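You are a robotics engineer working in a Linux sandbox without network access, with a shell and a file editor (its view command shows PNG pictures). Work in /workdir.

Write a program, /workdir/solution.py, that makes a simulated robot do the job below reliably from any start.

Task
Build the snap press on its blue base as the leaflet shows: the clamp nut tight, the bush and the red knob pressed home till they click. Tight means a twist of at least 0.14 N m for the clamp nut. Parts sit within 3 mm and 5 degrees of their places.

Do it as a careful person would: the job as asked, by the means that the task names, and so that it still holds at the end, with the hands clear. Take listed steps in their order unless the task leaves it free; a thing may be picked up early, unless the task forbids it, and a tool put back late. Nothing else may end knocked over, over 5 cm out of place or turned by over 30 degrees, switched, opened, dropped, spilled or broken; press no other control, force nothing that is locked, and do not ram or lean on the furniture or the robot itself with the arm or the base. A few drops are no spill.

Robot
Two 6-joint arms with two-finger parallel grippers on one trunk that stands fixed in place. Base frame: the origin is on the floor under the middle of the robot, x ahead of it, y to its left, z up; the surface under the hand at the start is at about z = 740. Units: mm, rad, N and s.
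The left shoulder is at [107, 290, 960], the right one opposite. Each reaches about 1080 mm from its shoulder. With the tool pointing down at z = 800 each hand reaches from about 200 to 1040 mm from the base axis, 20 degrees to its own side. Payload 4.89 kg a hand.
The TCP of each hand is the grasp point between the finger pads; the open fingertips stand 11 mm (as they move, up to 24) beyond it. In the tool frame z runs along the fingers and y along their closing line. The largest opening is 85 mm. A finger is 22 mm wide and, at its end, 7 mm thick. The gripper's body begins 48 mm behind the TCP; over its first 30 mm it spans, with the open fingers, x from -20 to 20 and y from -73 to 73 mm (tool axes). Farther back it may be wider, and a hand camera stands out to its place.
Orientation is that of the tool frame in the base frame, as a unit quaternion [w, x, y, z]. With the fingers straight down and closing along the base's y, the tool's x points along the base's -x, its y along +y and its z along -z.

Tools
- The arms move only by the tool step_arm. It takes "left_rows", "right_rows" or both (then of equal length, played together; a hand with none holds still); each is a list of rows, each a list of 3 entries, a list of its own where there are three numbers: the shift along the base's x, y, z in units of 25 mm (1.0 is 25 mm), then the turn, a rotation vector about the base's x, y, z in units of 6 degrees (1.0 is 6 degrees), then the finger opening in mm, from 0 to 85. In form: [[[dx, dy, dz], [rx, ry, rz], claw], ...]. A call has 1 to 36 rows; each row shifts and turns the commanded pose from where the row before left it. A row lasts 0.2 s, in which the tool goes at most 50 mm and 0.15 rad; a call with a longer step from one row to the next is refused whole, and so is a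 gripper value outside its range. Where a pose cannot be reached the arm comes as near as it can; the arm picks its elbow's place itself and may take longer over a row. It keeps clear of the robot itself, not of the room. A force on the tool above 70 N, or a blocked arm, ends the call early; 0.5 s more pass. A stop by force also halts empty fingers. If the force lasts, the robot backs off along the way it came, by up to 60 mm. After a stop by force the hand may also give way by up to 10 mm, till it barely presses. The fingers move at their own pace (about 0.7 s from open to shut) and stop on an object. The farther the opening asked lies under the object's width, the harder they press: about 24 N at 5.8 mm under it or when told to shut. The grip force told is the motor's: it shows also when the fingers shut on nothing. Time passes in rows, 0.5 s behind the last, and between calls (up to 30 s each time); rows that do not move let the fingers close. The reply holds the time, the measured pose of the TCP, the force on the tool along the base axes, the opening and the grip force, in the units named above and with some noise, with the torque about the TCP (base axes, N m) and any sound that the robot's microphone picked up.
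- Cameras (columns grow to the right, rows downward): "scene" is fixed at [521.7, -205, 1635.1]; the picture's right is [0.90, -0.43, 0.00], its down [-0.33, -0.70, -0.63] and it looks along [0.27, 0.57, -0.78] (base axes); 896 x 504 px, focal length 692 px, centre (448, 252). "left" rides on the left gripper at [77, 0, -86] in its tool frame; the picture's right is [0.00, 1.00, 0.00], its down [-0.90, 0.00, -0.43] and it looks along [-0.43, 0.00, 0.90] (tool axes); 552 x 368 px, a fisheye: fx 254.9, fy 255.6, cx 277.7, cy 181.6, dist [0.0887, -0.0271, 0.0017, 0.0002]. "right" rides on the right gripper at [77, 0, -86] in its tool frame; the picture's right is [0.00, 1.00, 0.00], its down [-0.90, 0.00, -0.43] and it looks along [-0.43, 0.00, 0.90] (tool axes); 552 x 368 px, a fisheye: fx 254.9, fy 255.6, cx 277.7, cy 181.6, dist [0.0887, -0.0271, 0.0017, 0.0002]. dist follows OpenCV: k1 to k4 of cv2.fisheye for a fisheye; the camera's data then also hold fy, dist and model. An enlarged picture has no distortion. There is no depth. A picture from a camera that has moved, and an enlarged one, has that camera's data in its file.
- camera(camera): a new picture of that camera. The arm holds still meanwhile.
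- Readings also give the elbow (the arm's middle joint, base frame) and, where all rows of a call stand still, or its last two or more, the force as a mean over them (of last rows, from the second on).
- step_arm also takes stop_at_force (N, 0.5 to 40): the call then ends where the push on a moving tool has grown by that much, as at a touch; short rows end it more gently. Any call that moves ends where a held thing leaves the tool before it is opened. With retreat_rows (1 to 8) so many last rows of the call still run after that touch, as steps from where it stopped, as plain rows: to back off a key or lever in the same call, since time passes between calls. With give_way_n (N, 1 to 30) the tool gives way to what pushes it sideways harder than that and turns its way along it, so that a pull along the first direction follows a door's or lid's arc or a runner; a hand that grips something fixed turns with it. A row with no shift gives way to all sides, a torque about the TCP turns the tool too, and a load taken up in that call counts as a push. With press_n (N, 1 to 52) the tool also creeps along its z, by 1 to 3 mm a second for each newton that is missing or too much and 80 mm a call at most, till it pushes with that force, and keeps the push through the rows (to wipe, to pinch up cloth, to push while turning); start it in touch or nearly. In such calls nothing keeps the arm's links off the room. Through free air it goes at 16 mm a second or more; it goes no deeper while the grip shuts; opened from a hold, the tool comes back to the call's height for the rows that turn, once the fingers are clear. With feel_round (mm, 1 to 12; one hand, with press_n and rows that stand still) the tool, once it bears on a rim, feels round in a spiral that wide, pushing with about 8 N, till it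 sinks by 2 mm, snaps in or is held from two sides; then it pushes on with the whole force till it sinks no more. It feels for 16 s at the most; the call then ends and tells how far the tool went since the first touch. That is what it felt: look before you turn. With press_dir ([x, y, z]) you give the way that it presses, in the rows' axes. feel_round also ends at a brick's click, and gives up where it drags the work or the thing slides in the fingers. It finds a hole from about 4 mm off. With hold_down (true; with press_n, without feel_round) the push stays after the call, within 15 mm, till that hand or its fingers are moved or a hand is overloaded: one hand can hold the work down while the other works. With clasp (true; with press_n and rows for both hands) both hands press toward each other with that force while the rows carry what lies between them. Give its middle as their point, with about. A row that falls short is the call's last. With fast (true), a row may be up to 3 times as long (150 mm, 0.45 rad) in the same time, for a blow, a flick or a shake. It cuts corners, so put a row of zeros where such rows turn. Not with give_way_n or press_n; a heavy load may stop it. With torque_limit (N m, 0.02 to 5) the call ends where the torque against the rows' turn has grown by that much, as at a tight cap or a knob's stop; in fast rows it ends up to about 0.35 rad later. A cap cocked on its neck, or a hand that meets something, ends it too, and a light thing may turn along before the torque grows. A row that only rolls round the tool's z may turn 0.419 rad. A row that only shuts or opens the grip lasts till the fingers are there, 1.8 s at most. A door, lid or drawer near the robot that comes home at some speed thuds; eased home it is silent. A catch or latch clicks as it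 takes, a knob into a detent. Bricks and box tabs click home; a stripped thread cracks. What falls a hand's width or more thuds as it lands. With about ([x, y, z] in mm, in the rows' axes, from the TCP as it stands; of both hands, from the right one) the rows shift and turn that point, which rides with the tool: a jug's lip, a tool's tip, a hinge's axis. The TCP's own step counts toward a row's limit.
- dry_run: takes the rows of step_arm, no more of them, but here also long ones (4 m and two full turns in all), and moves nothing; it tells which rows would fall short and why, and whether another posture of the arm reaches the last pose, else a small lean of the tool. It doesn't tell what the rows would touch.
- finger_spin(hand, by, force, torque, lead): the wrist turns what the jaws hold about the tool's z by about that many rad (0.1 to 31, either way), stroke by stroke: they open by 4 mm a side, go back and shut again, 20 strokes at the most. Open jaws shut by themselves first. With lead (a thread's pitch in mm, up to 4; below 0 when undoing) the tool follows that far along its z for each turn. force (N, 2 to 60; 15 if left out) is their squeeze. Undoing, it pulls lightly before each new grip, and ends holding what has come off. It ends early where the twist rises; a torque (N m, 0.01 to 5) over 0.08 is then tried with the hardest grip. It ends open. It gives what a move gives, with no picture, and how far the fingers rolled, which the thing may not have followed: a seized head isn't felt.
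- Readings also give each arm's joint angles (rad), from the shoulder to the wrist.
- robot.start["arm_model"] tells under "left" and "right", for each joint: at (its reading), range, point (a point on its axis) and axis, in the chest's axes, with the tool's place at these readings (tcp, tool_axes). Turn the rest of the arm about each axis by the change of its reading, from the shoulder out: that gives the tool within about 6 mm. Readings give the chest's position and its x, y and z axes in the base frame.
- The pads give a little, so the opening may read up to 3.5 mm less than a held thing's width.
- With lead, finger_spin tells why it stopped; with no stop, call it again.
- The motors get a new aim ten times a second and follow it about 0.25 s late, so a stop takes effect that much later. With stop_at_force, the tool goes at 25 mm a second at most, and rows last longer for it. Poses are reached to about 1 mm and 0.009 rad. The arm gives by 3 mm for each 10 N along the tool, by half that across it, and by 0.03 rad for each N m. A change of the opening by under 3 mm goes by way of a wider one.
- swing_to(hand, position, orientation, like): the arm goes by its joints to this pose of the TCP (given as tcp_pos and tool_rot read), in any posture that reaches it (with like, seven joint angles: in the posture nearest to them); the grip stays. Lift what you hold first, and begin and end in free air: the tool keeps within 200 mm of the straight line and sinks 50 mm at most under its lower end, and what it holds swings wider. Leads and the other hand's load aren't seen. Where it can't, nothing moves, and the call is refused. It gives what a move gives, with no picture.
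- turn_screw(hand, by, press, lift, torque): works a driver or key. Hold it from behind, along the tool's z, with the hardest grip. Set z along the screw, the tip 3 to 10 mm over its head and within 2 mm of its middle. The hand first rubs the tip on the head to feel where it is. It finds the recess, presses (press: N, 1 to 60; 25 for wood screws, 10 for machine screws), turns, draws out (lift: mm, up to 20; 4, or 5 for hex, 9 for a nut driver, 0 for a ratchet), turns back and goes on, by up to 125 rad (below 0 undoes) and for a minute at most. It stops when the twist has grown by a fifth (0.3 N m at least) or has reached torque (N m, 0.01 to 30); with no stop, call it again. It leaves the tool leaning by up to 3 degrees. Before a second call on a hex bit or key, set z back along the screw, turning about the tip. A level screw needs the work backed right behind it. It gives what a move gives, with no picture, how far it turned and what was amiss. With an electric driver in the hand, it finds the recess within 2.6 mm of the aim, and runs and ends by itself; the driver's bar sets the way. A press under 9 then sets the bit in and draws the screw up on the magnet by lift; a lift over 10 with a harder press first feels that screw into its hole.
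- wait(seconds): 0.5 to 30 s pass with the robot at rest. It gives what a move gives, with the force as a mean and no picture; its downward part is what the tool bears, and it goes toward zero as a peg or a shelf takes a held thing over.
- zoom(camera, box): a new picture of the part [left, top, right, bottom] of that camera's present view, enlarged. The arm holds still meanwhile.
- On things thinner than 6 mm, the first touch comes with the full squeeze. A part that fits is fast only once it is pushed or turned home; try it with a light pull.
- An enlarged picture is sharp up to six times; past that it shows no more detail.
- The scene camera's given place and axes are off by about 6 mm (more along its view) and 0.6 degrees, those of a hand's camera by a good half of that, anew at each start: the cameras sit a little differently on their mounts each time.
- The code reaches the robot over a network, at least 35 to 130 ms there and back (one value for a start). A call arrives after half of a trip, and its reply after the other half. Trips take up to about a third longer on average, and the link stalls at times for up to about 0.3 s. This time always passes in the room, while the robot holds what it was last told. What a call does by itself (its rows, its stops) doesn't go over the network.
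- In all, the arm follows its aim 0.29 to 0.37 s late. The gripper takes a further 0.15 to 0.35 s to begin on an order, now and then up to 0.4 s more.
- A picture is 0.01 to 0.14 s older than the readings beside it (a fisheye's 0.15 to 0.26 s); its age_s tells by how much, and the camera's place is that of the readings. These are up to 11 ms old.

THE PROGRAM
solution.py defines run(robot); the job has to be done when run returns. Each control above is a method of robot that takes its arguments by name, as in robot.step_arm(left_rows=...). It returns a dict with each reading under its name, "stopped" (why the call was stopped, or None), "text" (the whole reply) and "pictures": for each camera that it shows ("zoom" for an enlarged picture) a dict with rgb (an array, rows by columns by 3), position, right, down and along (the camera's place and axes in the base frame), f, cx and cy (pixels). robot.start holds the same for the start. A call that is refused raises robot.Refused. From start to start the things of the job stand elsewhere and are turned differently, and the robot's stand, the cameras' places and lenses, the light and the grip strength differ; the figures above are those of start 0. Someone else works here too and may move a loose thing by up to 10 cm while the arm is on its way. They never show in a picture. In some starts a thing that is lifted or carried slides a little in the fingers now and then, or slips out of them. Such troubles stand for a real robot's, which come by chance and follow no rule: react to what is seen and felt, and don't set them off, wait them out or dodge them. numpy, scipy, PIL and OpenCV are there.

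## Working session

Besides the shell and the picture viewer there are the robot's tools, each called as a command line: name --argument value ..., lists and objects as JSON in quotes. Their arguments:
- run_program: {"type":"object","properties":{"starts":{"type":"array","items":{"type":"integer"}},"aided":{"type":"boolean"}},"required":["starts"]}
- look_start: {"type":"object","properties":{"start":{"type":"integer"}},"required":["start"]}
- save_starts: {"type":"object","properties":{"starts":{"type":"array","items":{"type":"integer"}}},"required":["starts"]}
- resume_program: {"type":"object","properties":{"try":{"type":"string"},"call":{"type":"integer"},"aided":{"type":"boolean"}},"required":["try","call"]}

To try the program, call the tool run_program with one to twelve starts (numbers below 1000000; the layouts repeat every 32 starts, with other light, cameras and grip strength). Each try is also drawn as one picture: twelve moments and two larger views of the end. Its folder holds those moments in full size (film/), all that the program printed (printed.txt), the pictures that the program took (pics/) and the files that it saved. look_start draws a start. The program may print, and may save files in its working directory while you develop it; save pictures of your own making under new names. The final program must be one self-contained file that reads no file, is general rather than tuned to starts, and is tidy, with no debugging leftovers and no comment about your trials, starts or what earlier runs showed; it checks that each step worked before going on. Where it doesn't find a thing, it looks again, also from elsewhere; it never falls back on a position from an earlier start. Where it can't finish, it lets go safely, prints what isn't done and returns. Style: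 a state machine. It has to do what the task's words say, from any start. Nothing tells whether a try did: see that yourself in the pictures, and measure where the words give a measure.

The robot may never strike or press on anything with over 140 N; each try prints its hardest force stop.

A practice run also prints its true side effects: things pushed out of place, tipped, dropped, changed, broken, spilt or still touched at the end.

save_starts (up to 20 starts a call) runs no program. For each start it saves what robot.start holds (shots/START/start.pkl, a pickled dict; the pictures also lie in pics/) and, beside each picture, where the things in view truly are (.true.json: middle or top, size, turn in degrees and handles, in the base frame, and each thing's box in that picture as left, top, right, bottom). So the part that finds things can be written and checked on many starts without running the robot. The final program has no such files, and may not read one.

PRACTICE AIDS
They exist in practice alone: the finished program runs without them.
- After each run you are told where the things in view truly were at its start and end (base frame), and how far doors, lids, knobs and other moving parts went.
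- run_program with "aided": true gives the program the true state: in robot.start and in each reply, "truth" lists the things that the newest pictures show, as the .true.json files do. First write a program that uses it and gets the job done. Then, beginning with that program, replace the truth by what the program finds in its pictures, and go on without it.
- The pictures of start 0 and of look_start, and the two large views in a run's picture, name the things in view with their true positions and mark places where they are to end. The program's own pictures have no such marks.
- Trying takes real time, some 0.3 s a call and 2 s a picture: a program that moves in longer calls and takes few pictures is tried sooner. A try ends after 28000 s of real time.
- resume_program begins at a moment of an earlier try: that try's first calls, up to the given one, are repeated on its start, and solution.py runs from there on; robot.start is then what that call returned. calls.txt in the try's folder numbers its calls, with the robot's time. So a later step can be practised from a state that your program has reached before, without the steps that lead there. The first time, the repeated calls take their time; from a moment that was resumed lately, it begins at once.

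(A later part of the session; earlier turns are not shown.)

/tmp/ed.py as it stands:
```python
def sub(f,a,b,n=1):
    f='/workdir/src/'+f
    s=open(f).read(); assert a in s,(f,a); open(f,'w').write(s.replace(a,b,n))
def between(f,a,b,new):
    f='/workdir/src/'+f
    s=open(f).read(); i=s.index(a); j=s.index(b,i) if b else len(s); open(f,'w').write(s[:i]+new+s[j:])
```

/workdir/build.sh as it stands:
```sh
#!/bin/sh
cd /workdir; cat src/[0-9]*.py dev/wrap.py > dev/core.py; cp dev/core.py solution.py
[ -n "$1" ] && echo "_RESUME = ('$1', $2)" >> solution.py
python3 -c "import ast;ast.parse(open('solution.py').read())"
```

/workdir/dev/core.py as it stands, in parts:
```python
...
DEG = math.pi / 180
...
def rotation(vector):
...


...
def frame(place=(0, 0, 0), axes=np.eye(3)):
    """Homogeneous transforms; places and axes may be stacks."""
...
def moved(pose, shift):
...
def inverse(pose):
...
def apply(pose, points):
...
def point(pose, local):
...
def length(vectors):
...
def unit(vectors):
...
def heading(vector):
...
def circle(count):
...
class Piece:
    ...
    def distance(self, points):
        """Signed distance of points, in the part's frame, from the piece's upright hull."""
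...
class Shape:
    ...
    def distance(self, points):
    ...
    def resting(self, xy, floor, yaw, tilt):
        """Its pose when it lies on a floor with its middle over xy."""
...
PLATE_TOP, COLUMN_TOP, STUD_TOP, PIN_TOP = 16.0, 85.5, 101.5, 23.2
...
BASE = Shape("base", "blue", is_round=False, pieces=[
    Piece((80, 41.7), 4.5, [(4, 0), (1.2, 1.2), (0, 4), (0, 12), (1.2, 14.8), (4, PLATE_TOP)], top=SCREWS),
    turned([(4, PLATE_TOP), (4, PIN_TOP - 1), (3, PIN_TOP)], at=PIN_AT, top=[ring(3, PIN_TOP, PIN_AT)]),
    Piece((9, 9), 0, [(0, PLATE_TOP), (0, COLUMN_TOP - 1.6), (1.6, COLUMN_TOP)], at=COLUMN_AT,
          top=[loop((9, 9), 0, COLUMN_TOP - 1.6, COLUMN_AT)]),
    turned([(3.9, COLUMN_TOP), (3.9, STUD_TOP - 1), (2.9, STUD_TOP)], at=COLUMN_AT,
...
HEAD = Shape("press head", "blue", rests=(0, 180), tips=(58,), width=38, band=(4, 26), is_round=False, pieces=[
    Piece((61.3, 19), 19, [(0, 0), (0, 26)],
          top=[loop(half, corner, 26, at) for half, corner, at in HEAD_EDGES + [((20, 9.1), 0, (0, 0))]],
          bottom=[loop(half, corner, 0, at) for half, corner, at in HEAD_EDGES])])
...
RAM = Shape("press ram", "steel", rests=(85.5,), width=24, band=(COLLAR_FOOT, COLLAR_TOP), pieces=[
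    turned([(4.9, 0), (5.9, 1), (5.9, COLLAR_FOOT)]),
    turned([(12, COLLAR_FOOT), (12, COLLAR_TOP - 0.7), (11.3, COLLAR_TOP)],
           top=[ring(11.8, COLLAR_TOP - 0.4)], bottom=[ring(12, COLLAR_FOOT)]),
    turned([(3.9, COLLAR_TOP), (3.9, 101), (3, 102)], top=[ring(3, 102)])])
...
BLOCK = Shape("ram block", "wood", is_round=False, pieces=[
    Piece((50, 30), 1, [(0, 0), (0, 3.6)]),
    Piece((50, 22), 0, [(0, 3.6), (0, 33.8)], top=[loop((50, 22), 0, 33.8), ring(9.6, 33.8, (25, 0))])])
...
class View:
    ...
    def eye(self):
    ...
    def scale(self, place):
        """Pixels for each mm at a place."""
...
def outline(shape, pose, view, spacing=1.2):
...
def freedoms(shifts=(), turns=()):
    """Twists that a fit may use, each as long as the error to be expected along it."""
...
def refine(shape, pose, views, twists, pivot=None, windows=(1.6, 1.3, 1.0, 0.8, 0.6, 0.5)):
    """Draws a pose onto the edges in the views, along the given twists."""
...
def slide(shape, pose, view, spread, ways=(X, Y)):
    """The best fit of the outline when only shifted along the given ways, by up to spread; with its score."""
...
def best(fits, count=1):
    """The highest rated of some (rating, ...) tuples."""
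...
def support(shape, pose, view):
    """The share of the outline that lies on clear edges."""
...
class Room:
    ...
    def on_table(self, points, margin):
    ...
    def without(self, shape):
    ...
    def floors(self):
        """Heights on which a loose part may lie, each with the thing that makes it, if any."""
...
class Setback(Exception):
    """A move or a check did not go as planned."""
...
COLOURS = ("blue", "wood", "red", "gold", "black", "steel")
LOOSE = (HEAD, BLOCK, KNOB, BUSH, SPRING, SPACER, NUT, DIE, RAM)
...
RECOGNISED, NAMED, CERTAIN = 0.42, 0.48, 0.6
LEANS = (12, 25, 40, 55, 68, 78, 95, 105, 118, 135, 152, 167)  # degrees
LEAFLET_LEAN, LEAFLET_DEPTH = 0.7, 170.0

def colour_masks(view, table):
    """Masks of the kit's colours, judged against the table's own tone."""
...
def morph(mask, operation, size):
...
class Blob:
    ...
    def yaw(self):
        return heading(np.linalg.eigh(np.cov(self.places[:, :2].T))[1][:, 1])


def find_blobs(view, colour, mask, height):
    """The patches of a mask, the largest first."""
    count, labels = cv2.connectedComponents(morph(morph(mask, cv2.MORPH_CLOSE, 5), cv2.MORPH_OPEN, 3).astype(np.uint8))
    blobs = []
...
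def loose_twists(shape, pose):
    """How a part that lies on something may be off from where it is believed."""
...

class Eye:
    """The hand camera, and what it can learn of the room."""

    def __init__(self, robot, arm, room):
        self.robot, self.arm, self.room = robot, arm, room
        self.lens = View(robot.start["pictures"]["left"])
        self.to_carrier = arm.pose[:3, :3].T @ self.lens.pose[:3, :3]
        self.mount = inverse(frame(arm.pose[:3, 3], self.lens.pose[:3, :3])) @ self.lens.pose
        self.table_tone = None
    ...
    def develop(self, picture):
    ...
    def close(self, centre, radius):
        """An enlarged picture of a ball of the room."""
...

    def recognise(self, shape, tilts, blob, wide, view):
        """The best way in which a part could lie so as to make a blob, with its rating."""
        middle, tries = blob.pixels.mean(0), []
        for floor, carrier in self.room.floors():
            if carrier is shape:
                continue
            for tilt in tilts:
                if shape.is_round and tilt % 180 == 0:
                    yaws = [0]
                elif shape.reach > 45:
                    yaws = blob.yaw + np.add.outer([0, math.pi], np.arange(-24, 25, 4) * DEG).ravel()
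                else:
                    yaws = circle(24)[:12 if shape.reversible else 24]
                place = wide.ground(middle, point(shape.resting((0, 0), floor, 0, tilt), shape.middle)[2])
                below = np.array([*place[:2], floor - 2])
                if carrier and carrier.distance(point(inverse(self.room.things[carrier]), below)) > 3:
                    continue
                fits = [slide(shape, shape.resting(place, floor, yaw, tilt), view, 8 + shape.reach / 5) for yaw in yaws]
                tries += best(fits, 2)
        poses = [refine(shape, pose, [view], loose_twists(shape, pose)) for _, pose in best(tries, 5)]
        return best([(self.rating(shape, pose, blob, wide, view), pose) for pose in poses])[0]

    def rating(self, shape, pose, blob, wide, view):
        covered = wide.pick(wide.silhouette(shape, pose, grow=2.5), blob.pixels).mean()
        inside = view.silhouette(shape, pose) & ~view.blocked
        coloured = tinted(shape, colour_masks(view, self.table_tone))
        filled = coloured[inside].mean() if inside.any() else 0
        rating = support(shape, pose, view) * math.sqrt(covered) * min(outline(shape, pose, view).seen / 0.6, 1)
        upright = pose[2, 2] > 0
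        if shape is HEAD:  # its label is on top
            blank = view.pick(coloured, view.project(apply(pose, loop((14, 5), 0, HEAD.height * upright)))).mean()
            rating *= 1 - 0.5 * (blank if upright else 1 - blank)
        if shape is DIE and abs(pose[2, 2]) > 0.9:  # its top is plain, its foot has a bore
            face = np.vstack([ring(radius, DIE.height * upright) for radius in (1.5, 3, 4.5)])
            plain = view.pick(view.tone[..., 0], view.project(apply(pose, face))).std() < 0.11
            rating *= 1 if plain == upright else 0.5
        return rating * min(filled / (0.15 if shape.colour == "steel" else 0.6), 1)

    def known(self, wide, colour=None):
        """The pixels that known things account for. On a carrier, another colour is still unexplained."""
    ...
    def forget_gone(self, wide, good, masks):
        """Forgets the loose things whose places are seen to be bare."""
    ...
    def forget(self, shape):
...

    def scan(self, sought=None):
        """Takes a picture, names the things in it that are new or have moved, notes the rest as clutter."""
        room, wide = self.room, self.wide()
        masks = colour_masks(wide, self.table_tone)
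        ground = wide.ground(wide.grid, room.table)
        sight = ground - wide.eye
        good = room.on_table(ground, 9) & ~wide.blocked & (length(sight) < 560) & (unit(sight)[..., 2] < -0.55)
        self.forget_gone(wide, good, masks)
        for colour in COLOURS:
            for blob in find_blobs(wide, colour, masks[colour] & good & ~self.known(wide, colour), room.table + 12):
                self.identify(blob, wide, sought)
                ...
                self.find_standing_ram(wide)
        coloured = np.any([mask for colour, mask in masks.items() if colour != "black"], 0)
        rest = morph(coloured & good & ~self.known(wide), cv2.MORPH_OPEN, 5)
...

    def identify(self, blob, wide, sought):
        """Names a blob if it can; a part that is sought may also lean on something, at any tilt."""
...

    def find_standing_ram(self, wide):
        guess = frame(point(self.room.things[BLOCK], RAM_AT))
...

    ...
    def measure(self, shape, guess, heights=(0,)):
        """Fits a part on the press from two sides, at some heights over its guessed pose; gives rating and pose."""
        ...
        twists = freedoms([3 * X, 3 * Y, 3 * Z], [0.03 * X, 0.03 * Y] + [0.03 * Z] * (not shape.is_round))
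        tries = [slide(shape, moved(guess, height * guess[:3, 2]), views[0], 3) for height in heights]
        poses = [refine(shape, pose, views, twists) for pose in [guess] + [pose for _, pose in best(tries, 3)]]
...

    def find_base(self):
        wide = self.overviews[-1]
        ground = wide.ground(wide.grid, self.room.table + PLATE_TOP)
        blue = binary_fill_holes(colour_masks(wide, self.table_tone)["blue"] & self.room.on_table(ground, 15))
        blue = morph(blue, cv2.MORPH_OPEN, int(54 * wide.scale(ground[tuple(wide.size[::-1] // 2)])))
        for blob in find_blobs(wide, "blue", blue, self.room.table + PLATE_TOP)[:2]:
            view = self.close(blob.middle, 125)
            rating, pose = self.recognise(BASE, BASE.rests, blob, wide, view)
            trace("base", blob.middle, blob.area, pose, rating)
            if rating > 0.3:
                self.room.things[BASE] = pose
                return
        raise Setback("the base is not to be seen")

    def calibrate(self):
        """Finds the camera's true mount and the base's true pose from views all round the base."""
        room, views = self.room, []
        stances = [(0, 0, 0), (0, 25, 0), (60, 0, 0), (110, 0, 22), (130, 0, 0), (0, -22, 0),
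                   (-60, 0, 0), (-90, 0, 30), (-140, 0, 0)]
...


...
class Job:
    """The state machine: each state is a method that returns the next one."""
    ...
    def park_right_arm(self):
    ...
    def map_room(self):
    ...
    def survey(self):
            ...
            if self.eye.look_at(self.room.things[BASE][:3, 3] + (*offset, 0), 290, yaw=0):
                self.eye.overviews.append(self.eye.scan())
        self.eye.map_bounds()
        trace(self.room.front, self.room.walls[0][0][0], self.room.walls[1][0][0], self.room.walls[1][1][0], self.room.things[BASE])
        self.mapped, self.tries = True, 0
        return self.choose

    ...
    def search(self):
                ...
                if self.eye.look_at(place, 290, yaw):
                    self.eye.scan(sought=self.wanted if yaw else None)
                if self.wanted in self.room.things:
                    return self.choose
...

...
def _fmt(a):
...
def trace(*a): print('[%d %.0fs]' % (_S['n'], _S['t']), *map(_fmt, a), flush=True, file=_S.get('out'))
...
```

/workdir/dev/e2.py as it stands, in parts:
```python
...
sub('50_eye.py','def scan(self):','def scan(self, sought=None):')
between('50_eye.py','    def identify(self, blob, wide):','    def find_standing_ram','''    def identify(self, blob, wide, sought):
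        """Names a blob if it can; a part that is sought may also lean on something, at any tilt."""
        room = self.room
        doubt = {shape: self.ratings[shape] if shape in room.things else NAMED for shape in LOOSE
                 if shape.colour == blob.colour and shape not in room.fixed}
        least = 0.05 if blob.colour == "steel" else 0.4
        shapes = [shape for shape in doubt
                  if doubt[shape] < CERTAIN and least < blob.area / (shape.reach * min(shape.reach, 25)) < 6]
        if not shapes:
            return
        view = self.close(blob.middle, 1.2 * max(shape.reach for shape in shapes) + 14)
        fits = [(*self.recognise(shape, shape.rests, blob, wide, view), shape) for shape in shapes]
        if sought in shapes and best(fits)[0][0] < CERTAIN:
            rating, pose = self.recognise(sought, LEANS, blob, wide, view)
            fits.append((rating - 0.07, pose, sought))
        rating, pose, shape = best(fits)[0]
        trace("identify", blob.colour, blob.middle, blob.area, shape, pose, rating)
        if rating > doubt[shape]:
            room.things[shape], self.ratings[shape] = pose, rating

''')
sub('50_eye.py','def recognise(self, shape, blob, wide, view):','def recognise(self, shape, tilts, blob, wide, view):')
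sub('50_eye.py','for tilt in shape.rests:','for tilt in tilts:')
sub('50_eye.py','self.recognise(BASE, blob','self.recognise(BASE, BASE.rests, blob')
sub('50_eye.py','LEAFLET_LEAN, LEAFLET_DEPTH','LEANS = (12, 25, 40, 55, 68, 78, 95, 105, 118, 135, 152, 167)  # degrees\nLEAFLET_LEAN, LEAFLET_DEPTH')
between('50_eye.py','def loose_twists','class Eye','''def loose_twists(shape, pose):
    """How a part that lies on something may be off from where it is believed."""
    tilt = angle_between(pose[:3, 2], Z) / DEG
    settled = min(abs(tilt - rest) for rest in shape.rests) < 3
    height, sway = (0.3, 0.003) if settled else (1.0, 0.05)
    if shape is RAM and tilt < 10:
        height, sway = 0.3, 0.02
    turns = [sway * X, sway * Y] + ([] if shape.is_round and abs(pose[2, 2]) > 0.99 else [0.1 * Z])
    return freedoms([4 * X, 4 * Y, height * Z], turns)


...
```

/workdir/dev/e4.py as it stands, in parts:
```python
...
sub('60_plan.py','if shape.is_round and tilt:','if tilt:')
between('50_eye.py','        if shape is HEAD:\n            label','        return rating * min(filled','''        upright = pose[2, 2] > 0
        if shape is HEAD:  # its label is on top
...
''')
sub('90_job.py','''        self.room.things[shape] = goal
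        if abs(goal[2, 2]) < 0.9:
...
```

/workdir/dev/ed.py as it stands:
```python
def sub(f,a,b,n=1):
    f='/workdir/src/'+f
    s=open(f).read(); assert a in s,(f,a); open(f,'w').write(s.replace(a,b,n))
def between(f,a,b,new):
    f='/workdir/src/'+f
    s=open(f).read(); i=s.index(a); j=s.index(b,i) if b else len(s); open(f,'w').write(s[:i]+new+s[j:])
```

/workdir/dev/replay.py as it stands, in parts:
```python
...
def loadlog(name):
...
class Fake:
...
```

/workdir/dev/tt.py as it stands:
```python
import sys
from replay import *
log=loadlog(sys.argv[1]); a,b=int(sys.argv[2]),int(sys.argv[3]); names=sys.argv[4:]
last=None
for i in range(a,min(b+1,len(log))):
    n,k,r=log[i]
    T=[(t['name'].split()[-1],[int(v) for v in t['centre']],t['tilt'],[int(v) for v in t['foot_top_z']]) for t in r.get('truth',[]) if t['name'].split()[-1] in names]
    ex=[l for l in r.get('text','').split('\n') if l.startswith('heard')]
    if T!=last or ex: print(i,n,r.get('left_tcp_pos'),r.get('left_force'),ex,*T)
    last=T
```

run_program --starts '[16,17,18,19,20,21]' --aided true

```text
start 16: the program ran to its end; ended at 246 s after 88 calls; force stops 0; side effects: none; picture: runs/028_start16/film.png
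truly, at the start (base frame, mm): lower die middle [761.0, 201.0, 748.0], turned -126.0 degrees; column spacer middle [796.0, 285.0, 763.0], turned 50.0 degrees; press head middle [646.0, 423.0, 753.0], turned -142.0 degrees; return spring middle [811.0, 538.0, 755.0], turned 165.0 degrees; press ram middle [885.0, 578.0, 795.0], turned -76.0 degrees; clamp nut middle [938.0, 247.0, 748.0], turned 14.0 degrees; guide bush middle [827.0, 464.0, 770.0], turned 134.0 degrees; palm knob middle [621.0, 270.0, 755.0], turned -135.0 degrees; form slice middle [718.0, 47.0, 750.0], turned -97.0 degrees; form slice middle [717.0, -73.0, 750.0], turned -91.0 degrees; column collar middle [707.0, -168.0, 745.0], turned -90.0 degrees; form neck middle [772.0, 132.0, 759.0], turned -90.0 degrees; form slice middle [822.0, 47.0, 750.0], turned -90.0 degrees; form slice middle [828.0, -73.0, 750.0], turned -84.0 degrees
truly, at the end (base frame, mm): lower die middle [761.0, 201.0, 748.0], turned -126.0 degrees; column spacer middle [796.0, 285.0, 763.0], turned 50.0 degrees; press head middle [646.0, 423.0, 753.0], turned -142.0 degrees; return spring middle [811.0, 538.0, 755.0], turned 165.0 degrees; press ram middle [885.0, 578.0, 795.0], turned -76.0 degrees; clamp nut middle [938.0, 247.0, 748.0], turned 14.0 degrees; guide bush middle [827.0, 464.0, 770.0], turned 134.0 degrees; palm knob middle [621.0, 270.0, 755.0], turned -135.0 degrees; form neck middle [772.0, 132.0, 759.0], turned -90.0 degrees; form slice middle [718.0, 47.0, 750.0], turned -97.0 degrees; neck disc middle [882.0, 132.0, 744.0], turned -90.0 degrees; form slice middle [822.0, 47.0, 750.0], turned -90.0 degrees
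setback: the base is not to be seen
setback: the base is not to be seen
setback: the base is not to be seen
setback: the base is not to be seen
setback: the base is not to be seen
setback: the base is not to be seen
setback: the base is not to be seen
setback: the base is not to be seen
setback: the base is not to be seen
setback: the base is not to be seen
setback: the base is not to be seen
setback: the base is not to be seen
setback: the base is not to be seen
setback: the base is not to be seen
setback: the base is not to be seen
setback: the base is not to be seen
setback: the base is not to be seen
not done: the lower die
not done: the column spacer
not done: the press head
not done: the clamp nut
not done: the guide bush
not done: the return spring
not done: the press ram
not done: the palm knob
real 360 cpu 137

start 17: the program ran to its end; ended at 879 s after 367 calls; force stops 0; side effects: none; picture: runs/028_start17/film.png
truly, at the start (base frame, mm): lower die middle [685.0, 226.0, 748.0], turned 14.0 degrees; column spacer middle [806.0, 293.0, 763.0], turned 27.0 degrees; press head middle [768.0, 438.0, 753.0], turned -113.0 degrees; return spring middle [700.0, 539.0, 755.0], turned -103.0 degrees; press ram middle [590.0, 508.0, 795.0], turned -106.0 degrees; clamp nut middle [769.0, 207.0, 748.0], turned -154.0 degrees; guide bush middle [655.0, 593.0, 754.0], turned 53.0 degrees; palm knob middle [465.0, 339.0, 755.0], turned 134.0 degrees; ram block middle [614.0, 501.0, 757.0], turned -16.0 degrees; form slice middle [568.0, -3.0, 750.0], turned -97.0 degrees; form neck middle [622.0, 82.0, 759.0], turned -90.0 degrees; form slice middle [567.0, -123.0, 750.0], turned -91.0 degrees; form slice middle [672.0, -3.0, 750.0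], turned -90.0 degrees
truly, at the end (base frame, mm): lower die middle [677.0, 397.0, 764.0], turned 0.0 degrees; column spacer middle [677.0, 312.0, 779.0], turned 104.0 degrees; press head middle [677.0, 355.0, 814.0], turned -90.0 degrees; return spring middle [676.0, 398.0, 851.0], turned -12.0 degrees; press ram middle [677.0, 397.0, 839.0], turned -61.0 degrees; clamp nut middle [677.0, 312.0, 836.0], turned -154.0 degrees; guide bush middle [677.0, 397.0, 821.0], turned -14.0 degrees; palm knob middle [677.0, 398.0, 891.0], turned 74.0 degrees; form neck middle [622.0, 82.0, 759.0], turned -90.0 degrees; ram block middle [614.0, 501.0, 757.0], turned -16.0 degrees; column collar middle [557.0, -218.0, 745.0], turned -90.0 degrees; form slice middle [568.0, -3.0, 750.0], turned -97.0 degrees; neck disc middle [732.0, 82.0, 744.0], turned -90.0 degrees; form slice middle [567.0, -123.0, 750.0], turned -91.0 degrees
setback: the return spring is not on its seat
setback: the return spring is not on its seat
the press is built
real 793 cpu 140

start 18: the program ran to its end; ended at 795 s after 328 calls; force stops 0; side effects: none; picture: runs/028_start18/film.png
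truly, at the start (base frame, mm): lower die middle [663.0, 424.0, 748.0], turned 61.0 degrees; column spacer middle [523.0, 91.0, 763.0], turned -127.0 degrees; press head middle [531.0, 507.0, 753.0], turned -103.0 degrees; return spring middle [514.0, 363.0, 755.0], turned -143.0 degrees; press ram middle [633.0, 511.0, 795.0], turned -102.0 degrees; clamp nut middle [470.0, 221.0, 748.0], turned 29.0 degrees; guide bush middle [684.0, 340.0, 753.0], turned -63.0 degrees; palm knob middle [431.0, 378.0, 755.0], turned -11.0 degrees; form neck middle [572.0, 32.0, 759.0], turned -90.0 degrees; form slice middle [518.0, -53.0, 750.0], turned -97.0 degrees; form slice middle [622.0, -53.0, 750.0], turned -90.0 degrees; form slice middle [517.0, -173.0, 750.0], turned -91.0 degrees; neck disc middle [682.0, 32.0, 744.0], turned -90.0 degrees
truly, at the end (base frame, mm): lower die middle [627.0, 347.0, 764.0], turned 32.0 degrees; column spacer middle [627.0, 263.0, 779.0], turned -37.0 degrees; press head middle [627.0, 305.0, 814.0], turned -90.0 degrees; return spring middle [627.0, 349.0, 851.0], turned -113.0 degrees; press ram middle [627.0, 348.0, 839.0], turned -117.0 degrees; clamp nut middle [627.0, 262.0, 836.0], turned 29.0 degrees; guide bush middle [627.0, 347.0, 821.0], turned -14.0 degrees; palm knob middle [627.0, 349.0, 891.0], turned -26.0 degrees; column collar middle [507.0, -268.0, 745.0], turned -90.0 degrees; form slice middle [517.0, -173.0, 750.0], turned -91.0 degrees; form neck middle [572.0, 32.0, 759.0], turned -90.0 degrees; ram block middle [657.0, 505.0, 757.0], turned -12.0 degrees; form foot middle [627.0, -313.0, 762.0], turned -90.0 degrees
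the press is built
real 736 cpu 126

start 19: the program ran to its end; ended at 859 s after 367 calls; force stops 0; side effects: none; picture: runs/028_start19/film.png
truly, at the start (base frame, mm): lower die middle [576.0, 362.0, 748.0], turned 173.0 degrees; column spacer middle [753.0, 201.0, 763.0], turned 12.0 degrees; press head middle [781.0, 303.0, 753.0], turned -92.0 degrees; return spring middle [616.0, 440.0, 755.0], turned -19.0 degrees; press ram middle [748.0, 497.0, 795.0], turned -123.0 degrees; clamp nut middle [536.0, 147.0, 748.0], turned -35.0 degrees; guide bush middle [681.0, 380.0, 770.0], turned 85.0 degrees; palm knob middle [561.0, 298.0, 755.0], turned -109.0 degrees; form neck middle [622.0, 32.0, 759.0], turned -90.0 degrees; form slice middle [568.0, -53.0, 750.0], turned -97.0 degrees; form slice middle [672.0, -53.0, 750.0], turned -90.0 degrees; neck disc middle [732.0, 32.0, 744.0], turned -90.0 degrees; form slice middle [567.0, -173.0, 750.0], turned -91.0 degrees; form slice middle [786.0, -53.0, 750.0], turned -83.0 degrees; form slice middle [678.0, -173.0, 750.0], turned -84.0 degrees; form slice middle [785.0, -173.0, 750.0], turned -92.0 degrees
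truly, at the end (base frame, mm): lower die middle [677.0, 347.0, 764.0], turned 172.0 degrees; column spacer middle [678.0, 262.0, 779.0], turned 75.0 degrees; press head middle [677.0, 305.0, 814.0], turned -90.0 degrees; return spring middle [678.0, 348.0, 851.0], turned 25.0 degrees; press ram middle [677.0, 347.0, 839.0], turned 178.0 degrees; clamp nut middle [677.0, 262.0, 836.0], turned -19.0 degrees; guide bush middle [677.0, 347.0, 821.0], turned 66.0 degrees; palm knob middle [677.0, 348.0, 891.0], turned -48.0 degrees; column collar middle [557.0, -268.0, 745.0], turned -90.0 degrees; form neck middle [622.0, 32.0, 759.0], turned -90.0 degrees; form slice middle [567.0, -173.0, 750.0], turned -91.0 degrees
setback: the guide bush left the fingers
the press is built
real 801 cpu 153

start 20: the program ran to its end; ended at 771 s after 332 calls; force stops 0; side effects: none; picture: runs/028_start20/film.png
truly, at the start (base frame, mm): lower die middle [632.0, 265.0, 748.0], turned -91.0 degrees; column spacer middle [478.0, 337.0, 763.0], turned -154.0 degrees; press head middle [829.0, 207.0, 753.0], turned -88.0 degrees; return spring middle [540.0, 242.0, 755.0], turned -14.0 degrees; press ram middle [785.0, 475.0, 795.0], turned -76.0 degrees; clamp nut middle [691.0, 471.0, 748.0], turned 70.0 degrees; guide bush middle [688.0, 378.0, 770.0], turned -14.0 degrees; palm knob middle [733.0, 136.0, 755.0], turned -24.0 degrees; form slice middle [619.0, -53.0, 750.0], turned -97.0 degrees; form neck middle [672.0, 32.0, 759.0], turned -90.0 degrees; form slice middle [722.0, -53.0, 750.0], turned -90.0 degrees; form slice middle [618.0, -173.0, 750.0], turned -91.0 degrees; neck disc middle [782.0, 32.0, 744.0], turned -90.0 degrees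; form slice middle [729.0, -173.0, 750.0], turned -84.0 degrees; form slice middle [836.0, -53.0, 750.0], turned -83.0 degrees; column collar middle [607.0, -268.0, 745.0], turned -90.0 degrees
truly, at the end (base frame, mm): lower die middle [727.0, 347.0, 764.0], turned -91.0 degrees; column spacer middle [727.0, 262.0, 779.0], turned -124.0 degrees; press head middle [727.0, 305.0, 814.0], turned -90.0 degrees; return spring middle [727.0, 348.0, 851.0], turned -45.0 degrees; press ram middle [727.0, 348.0, 839.0], turned -89.0 degrees; clamp nut middle [727.0, 262.0, 836.0], turned 11.0 degrees; guide bush middle [727.0, 347.0, 821.0], turned -15.0 degrees; palm knob middle [727.0, 349.0, 891.0], turned 21.0 degrees; form neck middle [672.0, 32.0, 759.0], turned -90.0 degrees; column collar middle [607.0, -268.0, 745.0], turned -90.0 degrees; form slice middle [618.0, -173.0, 750.0], turned -91.0 degrees
the press is built
real 779 cpu 149

start 21: the program ran to its end; ended at 483 s after 220 calls; force stops 0; side effects: none; picture: runs/028_start21/film.png
truly, at the start (base frame, mm): lower die middle [751.0, 472.0, 748.0], turned -19.0 degrees; column spacer middle [465.0, 419.0, 763.0], turned -79.0 degrees; press head middle [726.0, 337.0, 753.0], turned 88.0 degrees; return spring middle [596.0, 128.0, 755.0], turned 150.0 degrees; press ram middle [611.0, 511.0, 795.0], turned -123.0 degrees; clamp nut middle [438.0, 183.0, 748.0], turned 103.0 degrees; guide bush middle [615.0, 439.0, 754.0], turned 105.0 degrees; palm knob middle [521.0, 281.0, 755.0], turned -31.0 degrees; form slice middle [518.0, -53.0, 750.0], turned -97.0 degrees; form neck middle [572.0, 32.0, 759.0], turned -90.0 degrees; form slice middle [622.0, -53.0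, 750.0], turned -90.0 degrees; form slice middle [517.0, -173.0, 750.0], turned -91.0 degrees; neck disc middle [682.0, 32.0, 744.0], turned -90.0 degrees; ram block middle [632.0, 498.0, 757.0], turned -33.0 degrees; form slice middle [628.0, -173.0, 750.0], turned -84.0 degrees; form slice middle [736.0, -53.0, 750.0], turned -83.0 degrees
truly, at the end (base frame, mm): lower die middle [627.0, 347.0, 764.0], turned -79.0 degrees; column spacer middle [617.0, 265.0, 839.0], turned -160.0 degrees; press head middle [726.0, 337.0, 753.0], turned 88.0 degrees; return spring middle [596.0, 128.0, 755.0], turned 150.0 degrees; press ram middle [611.0, 511.0, 795.0], turned -123.0 degrees; clamp nut middle [438.0, 183.0, 748.0], turned 103.0 degrees; guide bush middle [615.0, 439.0, 754.0], turned 105.0 degrees; palm knob middle [521.0, 281.0, 755.0], turned -31.0 degrees; column collar middle [507.0, -268.0, 745.0], turned -90.0 degrees; form slice middle [517.0, -173.0, 750.0], turned -91.0 degrees; ram block middle [632.0, 498.0, 757.0], turned -33.0 degrees; form neck middle [572.0, 32.0, 759.0], turned -90.0 degrees; form foot middle [627.0, -313.0, 762.0], turned -90.0 degrees
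setback: the column spacer left the fingers
giving up: the column spacer is nowhere to be seen
not done: the column spacer
not done: the press head
not done: the clamp nut
not done: the guide bush
not done: the return spring
not done: the press ram
not done: the palm knob
real 581 cpu 168
```

```bash
cd /workdir; head -12 runs/028_start16/trace.txt | cut -c1-200; grep " base " runs/028_start16/trace.txt | head -5; echo; grep -vE "confirm|plan" runs/028_start21/trace.txt | sed -n '/== fit column/,$p' | head -24 | cut -c1-200; cd dev; python3 tt.py 028_start21 80 120 spacer | cut -c1-150; cat > t9.py <<'E'
from replay import *
log=loadlog('028_start16')
ims=[list(r['pictures'].values())[0]['rgb'] for n,k,r in log if n=='camera'][:2]
log=loadlog('028_start21')
c=[(i,list(r['pictures'].values())[0]['rgb']) for i,(n,k,r) in enumerate(log) if n=='camera' and i>95]
print([i for i,_ in c][:4])
im=np.vstack([np.hstack(ims),np.hstack([c[0][1],c[1][1]])])
cv2.imwrite('/tmp/a.png',im[...,::-1])
E
python3 t9.py
```

```text
[0 0s] == park_right_arm None
[1 4s] == map_room None
[6 9s] base [822.63 379.48 756.  ] 7980.34 <809.0 398.6 740.0 t0.0 y106> 0.14
[6 9s] SETBACK the base is not to be seen
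[6 9s] == recover None
[6 9s] == map_room None
[11 23s] base [823.72 379.36 756.  ] 8150.80 <831.8 383.2 740.0 t0.0 y90> 0.15
[11 23s] SETBACK the base is not to be seen
[11 23s] == recover None
[11 23s] == map_room None
[16 37s] base [818.61 377.38 756.  ] 8085.09 <809.3 387.5 740.0 t0.0 y-73> 0.14
[16 37s] SETBACK the base is not to be seen
[6 9s] base [822.63 379.48 756.  ] 7980.34 <809.0 398.6 740.0 t0.0 y106> 0.14
[6 9s] SETBACK the base is not to be seen
[11 23s] base [823.72 379.36 756.  ] 8150.80 <831.8 383.2 740.0 t0.0 y90> 0.15
[11 23s] SETBACK the base is not to be seen
[16 37s] base [818.61 377.38 756.  ] 8085.09 <809.3 387.5 740.0 t0.0 y-73> 0.14

[90 180s] == fit column spacer
[91 186s]     step_arm [625.6, 262.9, 900.6] F [0.0, -0.4, -0.4] gap 0.00 ['stopped in row 20 (left hand): the held thing left the tool']
[91 186s] SETBACK the column spacer left the fingers
[91 186s] == recover column spacer
[94 190s] == review column spacer
[98 198s] measure lower die <627.1 346.8 756.1 t0.2 y90> 0.92 off [ 0.12 -0.17 -0.49]
[98 198s] == choose column spacer
[98 198s] == search column spacer
[101 203s] identify black [655.47 284.41 752.6 ] 919.94 column spacer <651.0 249.5 758.1 t90.0 y69> 0.25
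[104 206s] identify black [651.95 224.41 752.6 ] 656.37 column spacer <639.7 246.0 756.6 t0.0 y-0> 0.26
[107 211s] identify black [610.12 324.06 752.6 ] 2464.22 column spacer <588.2 323.9 758.1 t90.0 y121> 0.26
[108 211s] identify black [651.01 443.83 752.6 ] 677.31 column spacer <636.6 429.4 758.1 t90.0 y-127> 0.04
[111 216s] identify black [593.19 250.98 752.6 ] 558.15 column spacer <605.9 228.0 758.1 t90.0 y-97> 0.32
[114 220s] identify black [741.49 240.11 752.6 ] 1282.07 column spacer <710.5 229.7 758.1 t90.0 y-155> 0.36
[117 225s] identify black [657.05 363.61 752.6 ] 1977.63 column spacer <643.1 333.6 756.6 t0.0 y-0> 0.30
[120 230s] identify black [749.32 320.85 752.6 ] 286.92 column spacer <719.7 318.2 740.6 t0.0 y0> 0.18
[123 235s] identify black [574.6 196.  752.6] 2346.91 column spacer <577.5 171.3 758.1 t90.0 y-78> 0.18
[124 235s] identify black [628.84 389.41 752.6 ] 283.07 column spacer <603.6 405.1 758.1 t90.0 y180> 0.03
[129 243s] identify black [647.15 180.35 752.6 ] 356.43 column spacer <632.4 176.9 758.1 t90.0 y-15> 0.23
[130 243s] identify black [619.98 390.11 752.6 ] 327.90 column spacer <614.9 377.7 740.6 t0.0 y0> 0.02
[135 254s] identify black [176.4  129.18 752.6 ] 4062.85 column spacer <174.5 142.9 740.6 t0.0 y0> 0.20
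[136 254s] identify black [154.94 424.15 752.6 ] 3814.76 column spacer <151.1 383.5 758.1 t90.0 y-72> 0.14
[143 273s] identify black [594.96 213.32 752.6 ] 1170.80 column spacer <591.4 224.3 763.6 t24.6 y60> 0.47
[146 284s] identify black [596.36 191.43 752.6 ] 1571.13 column spacer <597.5 203.9 740.6 t0.0 y0> 0.41
80 camera None None [] ('spacer', [465, 419, 763], 0, [740, 786])
90 step_arm [465.4, 419.4, 816.5] [-0.3, 1.0, -1.2] [] ('spacer', [465, 420, 794], 0, [771, 817])
91 step_arm [625.6, 262.9, 900.6] [0.0, -0.4, -0.4] [] ('spacer', [617, 265, 839], 27, [808, 871])
[100, 103, 106, 110]
```

View /tmp/a.png

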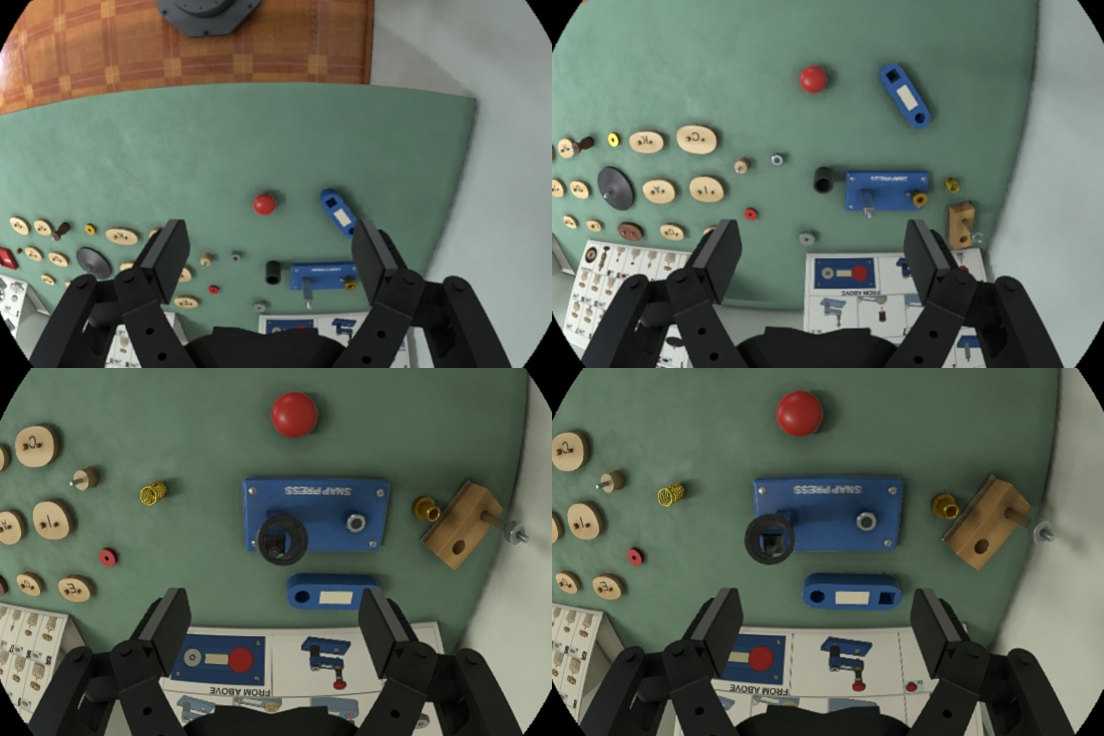

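```bash
cd /workdir/dev && cat > e5.py <<'E'
from ed import *
sub('50_eye.py','LEANS = (12, 25, 40, 55, 68, 78, 95, 105, 118, 135, 152, 167)  # degrees\n','')
sub('50_eye.py','class Eye:','''def yaws_for(shape, blob, tilt, step):
    """The headings worth trying for a part at a tilt; a long part lies along its blob."""
    if shape.is_round and (tilt % 180 == 0 or shape.reach < 45 or tilt < 35):
        return circle(max(round(24 * math.sin(tilt * DEG)), 1))
    return blob.yaw + np.add.outer([0, math.pi], np.arange(-24, 25, step) * DEG).ravel()


class Eye:''')
between('50_eye.py','    def recognise(self','    def rating(self','''    def restings(self, shape, blob, wide):
        """Groups of poses in which a part could rest on a floor so as to make a blob."""
        for floor, carrier in self.room.floors():
            for tilt in shape.rests if carrier is not shape else ():
                height = point(shape.resting((0, 0), floor, 0, tilt), shape.middle)[2]
                place = wide.ground(blob.pixels.mean(0), height)
                below = np.array([*place[:2], floor - 2])
                if not carrier or carrier.distance(point(inverse(self.room.things[carrier]), below)) < 3:
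                    yield [shape.resting(place, floor, yaw, tilt) for yaw in yaws_for(shape, blob, tilt, 4)]

    def leanings(self, shape, blob, wide):
        """Groups of poses in which a part could lean on something, or hang on it, so as to make a blob."""
        room = self.room
        tilts = np.arange(0, 91 if shape.reversible else 181, 15) if shape.is_round else np.arange(-36, 37, 12)
        rolls = [0] if shape.is_round else np.arange(-26, 27, 13)
        axes = np.array([rotation(yaw * Z) @ rotation(tilt * DEG * Y) @ rotation(roll * DEG * X)
                         for tilt in tilts for roll in rolls for yaw in yaws_for(shape, blob, tilt, 6)])
        for height in room.table + np.arange(10, 165, 10):
            poses = frame(wide.ground(blob.pixels.mean(0), height) - axes @ shape.middle, axes)
            body = apply(poses, shape.points[::3])
            over = body[..., 2].min(1) - room.table
            gaps = room.gaps(body, 0, room.without(shape))
            yield poses[(over > -6) & (gaps > -9) & ((over < 6) | (gaps < 10))]

    def recognise(self, shape, groups, blob, wide, view, twists=None):
        """The best of some groups of poses, once fitted to a blob's enlarged picture, with its rating."""
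        tries = [fit for group in groups
                 for fit in best([slide(shape, pose, view, 8 + shape.reach / 5) for pose in group], 2)]
        poses = [refine(shape, pose, [view], loose_twists(shape, pose) if twists is None else twists)
                 for _, pose in best(tries, 6)]
        return best([(0.0, None)] + [(self.rating(shape, pose, blob, wide, view), pose) for pose in poses])[0]

''')
between('50_eye.py','    def scan(self','        coloured = np.any','''    def table_view(self):
        """A wide picture, its colour masks, and the pixels that show the near part of the table."""
        wide = self.wide()
        ground = wide.ground(wide.grid, self.room.table)
        sight = ground - wide.eye
        good = self.room.on_table(ground, 9) & ~wide.blocked & (length(sight) < 560) & (unit(sight)[..., 2] < -0.55)
        return wide, colour_masks(wide, self.table_tone), good

    def new_blobs(self, wide, colour, mask):
        return find_blobs(wide, colour, mask & ~self.known(wide, colour), self.room.table + 12)

    def scan(self):
        """Takes a picture, names the things in it that are new or have moved, notes the rest as clutter."""
        room, (wide, masks, good) = self.room, self.table_view()
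        self.forget_gone(wide, good, masks)
        for colour in COLOURS:
            for blob in self.new_blobs(wide, colour, masks[colour] & good):
                self.identify(blob, wide)
            if colour == BLOCK.colour and BLOCK in room.things and RAM not in room.things:
                self.find_standing_ram(wide)
''')
between('50_eye.py','    def identify(self','    def find_standing_ram','''    def identify(self, blob, wide):
        room = self.room
        doubt = {shape: self.ratings[shape] if shape in room.things else NAMED for shape in LOOSE
                 if shape.colour == blob.colour and shape not in room.fixed and blob.could_be(shape)}
        shapes = [shape for shape in doubt if doubt[shape] < CERTAIN]
        if not shapes:
            return
        view = self.close(blob.middle, 1.2 * max(shape.reach for shape in shapes) + 14)
        rating, pose, shape = best([(*self.recognise(shape, self.restings(shape, blob, wide), blob, wide, view), shape)
                                    for shape in shapes])[0]
        trace("identify", blob.colour, blob.middle, blob.area, shape, pose, rating)
        if rating > doubt[shape]:
            room.things[shape], self.ratings[shape] = pose, rating

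    def hunt(self, shape):
        """Looks for a part at any tilt and height; a find has to hold from two more sides.

        Over the blue base, the head shows by its pale label.
        """
        wide, masks, good = self.table_view()
        blobs = [blob for colour in [shape.colour] + ["steel"] * (shape is HEAD)
                 for blob in self.new_blobs(wide, colour, masks[colour] & good) if blob.could_be(shape)]
        twists, fits = freedoms(4 * np.eye(3), 0.1 * np.eye(3)), []
        for blob in blobs[:4]:
            view = self.close(blob.middle, 1.7 * shape.reach + 20)
            fits.append(self.recognise(shape, self.leanings(shape, blob, wide), blob, wide, view, twists))
            trace("hunt", blob.colour, blob.middle, blob.area, shape, fits[-1][1], fits[-1][0])
        for rating, pose in best(fits, 2):
            if rating > RECOGNISED and shape not in self.room.things:
                self.room.things[shape] = pose
                self.ratings[shape], self.room.things[shape] = self.measure(shape, pose, np.arange(-9, 10, 3))
                if self.ratings[shape] < NAMED:
                    self.forget(shape)

''')
sub('50_eye.py','''        return heading(np.linalg.eigh(np.cov(self.places[:, :2].T))[1][:, 1])
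''','''        return heading(np.linalg.eigh(np.cov(self.places[:, :2].T))[1][:, 1])

    def could_be(self, shape):
        """Whether its size suits a part; steel mirrors the table, and so shows less of itself."""
        return (0.05 if self.colour == "steel" else 0.4) < self.area / (shape.reach * min(shape.reach, 25)) < 6
''')
sub('50_eye.py','moved(guess, height * guess[:3, 2])','moved(guess, height * Z)')
between('50_eye.py','    def find_base(self):','    def calibrate','''    def find_base(self):
        """Tries the large blue patches, whole and with whatever narrow touches them taken off."""
        wide, height = self.overviews[-1], self.room.table + PLATE_TOP
        ground = wide.ground(wide.grid, height)
        blue = binary_fill_holes(colour_masks(wide, self.table_tone)["blue"] & self.room.on_table(ground, 15))
        broad = morph(blue, cv2.MORPH_OPEN, int(54 * wide.scale(ground[tuple(wide.size[::-1] // 2)])))
        fits = [(0.0, None)]
        for blob in find_blobs(wide, "blue", blue, height)[:2] + find_blobs(wide, "blue", broad, height)[:2]:
            if best(fits)[0][0] < NAMED:
                view = self.close(blob.middle, 125)
                fits.append(self.recognise(BASE, self.restings(BASE, blob, wide), blob, wide, view))
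                trace("base", blob.middle, blob.area, fits[-1][1], fits[-1][0])
        rating, pose = best(fits)[0]
        if rating < 0.3:
            raise Setback("the base is not to be seen")
        self.room.things[BASE] = pose

''')
sub('90_job.py','''                    self.eye.scan(sought=self.wanted if yaw else None)
''','''                    self.eye.scan()
                    if yaw and self.wanted not in self.room.things:
                        self.eye.hunt(self.wanted)
''')
E
python3 e5.py; cd ..; ./build.sh; cd dev; cat > t12.py <<'E'
from replay import *
import core,time; from core import *
import sys
class Stop(Exception): pass
for run in sys.argv[1:]:
    log=loadlog(run); log=log[:7]+[log[6]]*5
    j=Job(Fake(log)); j.park_right_arm(); j.eye.calibrate=lambda:None
    try: j.map_room(); print(run,core._fmt(j.room.things[BASE]))
    except BaseException as e: print(run,'EXC',repr(e))
E
python3 t12.py 028_start16 028_start19 028_start21 026_start12 027_start13 027_start15 2>&1 | cut -c1-150
```

```text
[0 0s] base [822.04 390.83 756.  ] 10699.43 <826.4 400.9 740.0 t0.0 y93> 0.29
[0 0s] base [649.36 415.   756.  ] 5232.02 <623.9 401.9 740.0 t0.0 y54> 0.04
[0 0s] base [822.63 379.48 756.  ] 7980.34 <809.0 398.6 740.0 t0.0 y106> 0.14
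028_start16 EXC Setback('the base is not to be seen')
[0 0s] base [667.94 303.65 756.  ] 13115.25 <671.2 307.4 740.0 t0.1 y90> 0.67
028_start19 <671.2 307.4 740.0 t0.1 y90>
[0 0s] base [624.34 304.51 756.  ] 14184.48 <626.0 306.1 740.0 t0.1 y90> 0.70
028_start21 <626.0 306.1 740.0 t0.1 y90>
[0 0s] base [626.85 308.64 756.  ] 13971.88 <628.5 310.0 740.0 t0.1 y90> 0.71
026_start12 <628.5 310.0 740.0 t0.1 y90>
[0 0s] base [767.97 355.15 756.  ] 11865.34 <774.2 356.6 739.9 t0.1 y90> 0.58
027_start13 <774.2 356.6 739.9 t0.1 y90>
[0 0s] base [671.44 351.54 756.  ] 13259.59 <674.6 355.6 740.0 t0.1 y90> 0.55
027_start15 <674.6 355.6 740.0 t0.1 y90>
```

```bash
cd /workdir/dev; cat > t13.py <<'E'
from replay import *
import core,time; from core import *
log=loadlog('028_start16'); log=log[:7]+[log[6]]*5
j=Job(Fake(log)); j.park_right_arm(); j.eye.calibrate=lambda:None
try: j.map_room()
except Setback: pass
e=j.eye; print(j.room.walls)
wide=e.overviews[-1]; v=e.develop(log[6][2]['pictures']['zoom'])
im=v.rgb.copy(); im[v.blocked]//=2
for spread in (6,12,20):
  r,p=slide(BASE,BASE.resting((826,404),740,math.pi/2,0),v,spread); p=refine(BASE,p,[v],loose_twists(BASE,p)); print(r,core._fmt(p),support(BASE,p,v))
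for u in outline(BASE,p,v).pixels.astype(int): im[u[1],u[0]]=(255,255,0)
w=wide.rgb.copy(); m=colour_masks(wide,e.table_tone)['blue']&j.room.on_table(wide.ground(wide.grid,756),15); w[m]=(255,0,255); w[wide.blocked]//=2
w=cv2.resize(w[130:260,250:440],None,fx=3,fy=3,interpolation=0); im=cv2.resize(im,(600,600))[105:495]
cv2.imwrite('/tmp/a.png',np.hstack([w,im])[...,::-1])
E
python3 t13.py | tail -4 | cut -c1-400
```

```text
[[(array([  0., 681.,   0.]), array([-0., -1., -0.]))], [(array([988.,   0., 740.]), array([-0.82,  0.  ,  0.57])), (array([  0., 226.,   0.]), array([-0., -1., -0.]))], [(array([1158.,    0.,    0.]), array([-1., -0., -0.]))]]
0.6589811073988527 <830.2 401.2 739.9 t0.0 y90> 0.4351210158002826
0.6472710052167996 <830.2 401.2 739.9 t0.0 y90> 0.4368707342519163
0.6589811073988527 <830.2 401.2 739.9 t0.0 y90> 0.4351210158002555
```

View /tmp/a.png

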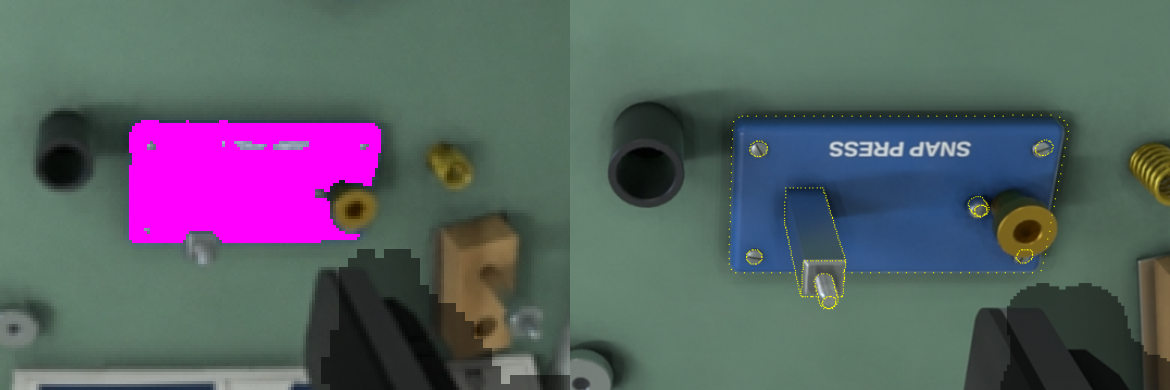

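```bash
cd /workdir/dev && cat > e6.py <<'E'
from ed import *
sub('50_eye.py','''        poses = [refine(shape, pose, [view], loose_twists(shape, pose) if twists is None else twists)
                 for _, pose in best(tries, 6)]
''','''        windows = np.geomspace(max(shape.reach / 22, 1.6), 0.5, 7)
        poses = [refine(shape, pose, [view], loose_twists(shape, pose) if twists is None else twists, windows=windows)
                 for _, pose in best(tries, 6)]
''')
sub('50_eye.py','''        fits = [(0.0, None)]
        for blob in find_blobs(wide, "blue", blue''','''        twists, fits = freedoms([4 * X, 4 * Y, 2 * Z], [0.1 * Z]), [(0.0, None)]
        for blob in find_blobs(wide, "blue", blue''')
sub('50_eye.py','self.restings(BASE, blob, wide), blob, wide, view))','self.restings(BASE, blob, wide), blob, wide, view, twists))')
E
python3 e6.py; cd ..; ./build.sh; cd dev; python3 t12.py $(cd ../runs; ls -d 02[678]_*) 024_start2 024_start14 2>&1 | grep -E "base \[|EXC" | cut -c1-150
```

```text
[0 0s] base [677.49 308.72 756.  ] 13287.34 <680.7 310.5 739.0 t0.0 y90> 0.67
[0 0s] base [626.85 308.64 756.  ] 13971.88 <628.5 310.0 739.7 t0.0 y90> 0.71
[0 0s] base [793.81 338.96 756.  ] 16949.11 <779.2 309.2 740.6 t0.0 y129> 0.04
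[0 0s] base [821.93 304.96 756.  ] 11034.81 <829.3 305.3 740.1 t0.0 y90> 0.61
[0 0s] base [724.76 307.63 756.  ] 12896.77 <729.0 309.5 738.4 t0.0 y90> 0.65
[0 0s] base [729.63 357.85 756.  ] 12964.92 <733.5 361.3 740.6 t0.0 y90> 0.67
[0 0s] base [720.53 351.43 756.  ] 12845.86 <725.1 355.1 738.0 t0.0 y90> 0.60
[0 0s] base [767.97 355.15 756.  ] 11865.34 <774.9 356.7 738.0 t0.0 y90> 0.62
[0 0s] base [671.44 351.54 756.  ] 13259.59 <674.8 355.7 737.5 t0.0 y90> 0.58
[0 0s] base [615.92 302.87 756.  ] 14675.82 <617.3 304.1 744.5 t0.0 y90> 0.57
[0 0s] base [675.6  357.54 756.  ] 13609.98 <678.2 360.1 742.0 t0.0 y90> 0.60
[0 0s] base [768.94 352.77 756.  ] 12300.27 <775.0 355.1 740.9 t0.0 y90> 0.63
[0 0s] base [620.4  399.81 756.  ] 14047.90 <622.1 405.6 737.9 t0.0 y90> 0.62
[0 0s] base [822.04 390.83 756.  ] 10699.43 <831.2 401.6 737.3 t0.0 y90> 0.51
[0 0s] base [671.58 348.06 756.  ] 13236.41 <675.2 352.4 737.3 t0.0 y91> 0.53
[0 0s] base [624.21 306.63 756.  ] 14079.86 <626.0 308.0 740.8 t0.0 y90> 0.68
[0 0s] base [667.94 303.65 756.  ] 13115.25 <671.2 307.5 740.4 t0.0 y90> 0.67
[0 0s] base [722.53 303.79 756.  ] 12766.22 <724.3 308.3 742.5 t0.0 y90> 0.61
[0 0s] base [624.34 304.51 756.  ] 14184.48 <626.1 306.0 739.6 t0.0 y90> 0.69
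[0 0s] base [772.86 354.16 756.  ] 12513.33 <777.2 355.6 744.1 t0.0 y90> 0.63
[0 0s] base [672.44 303.91 756.  ] 13623.66 <675.5 305.6 742.9 t0.0 y90> 0.69
```

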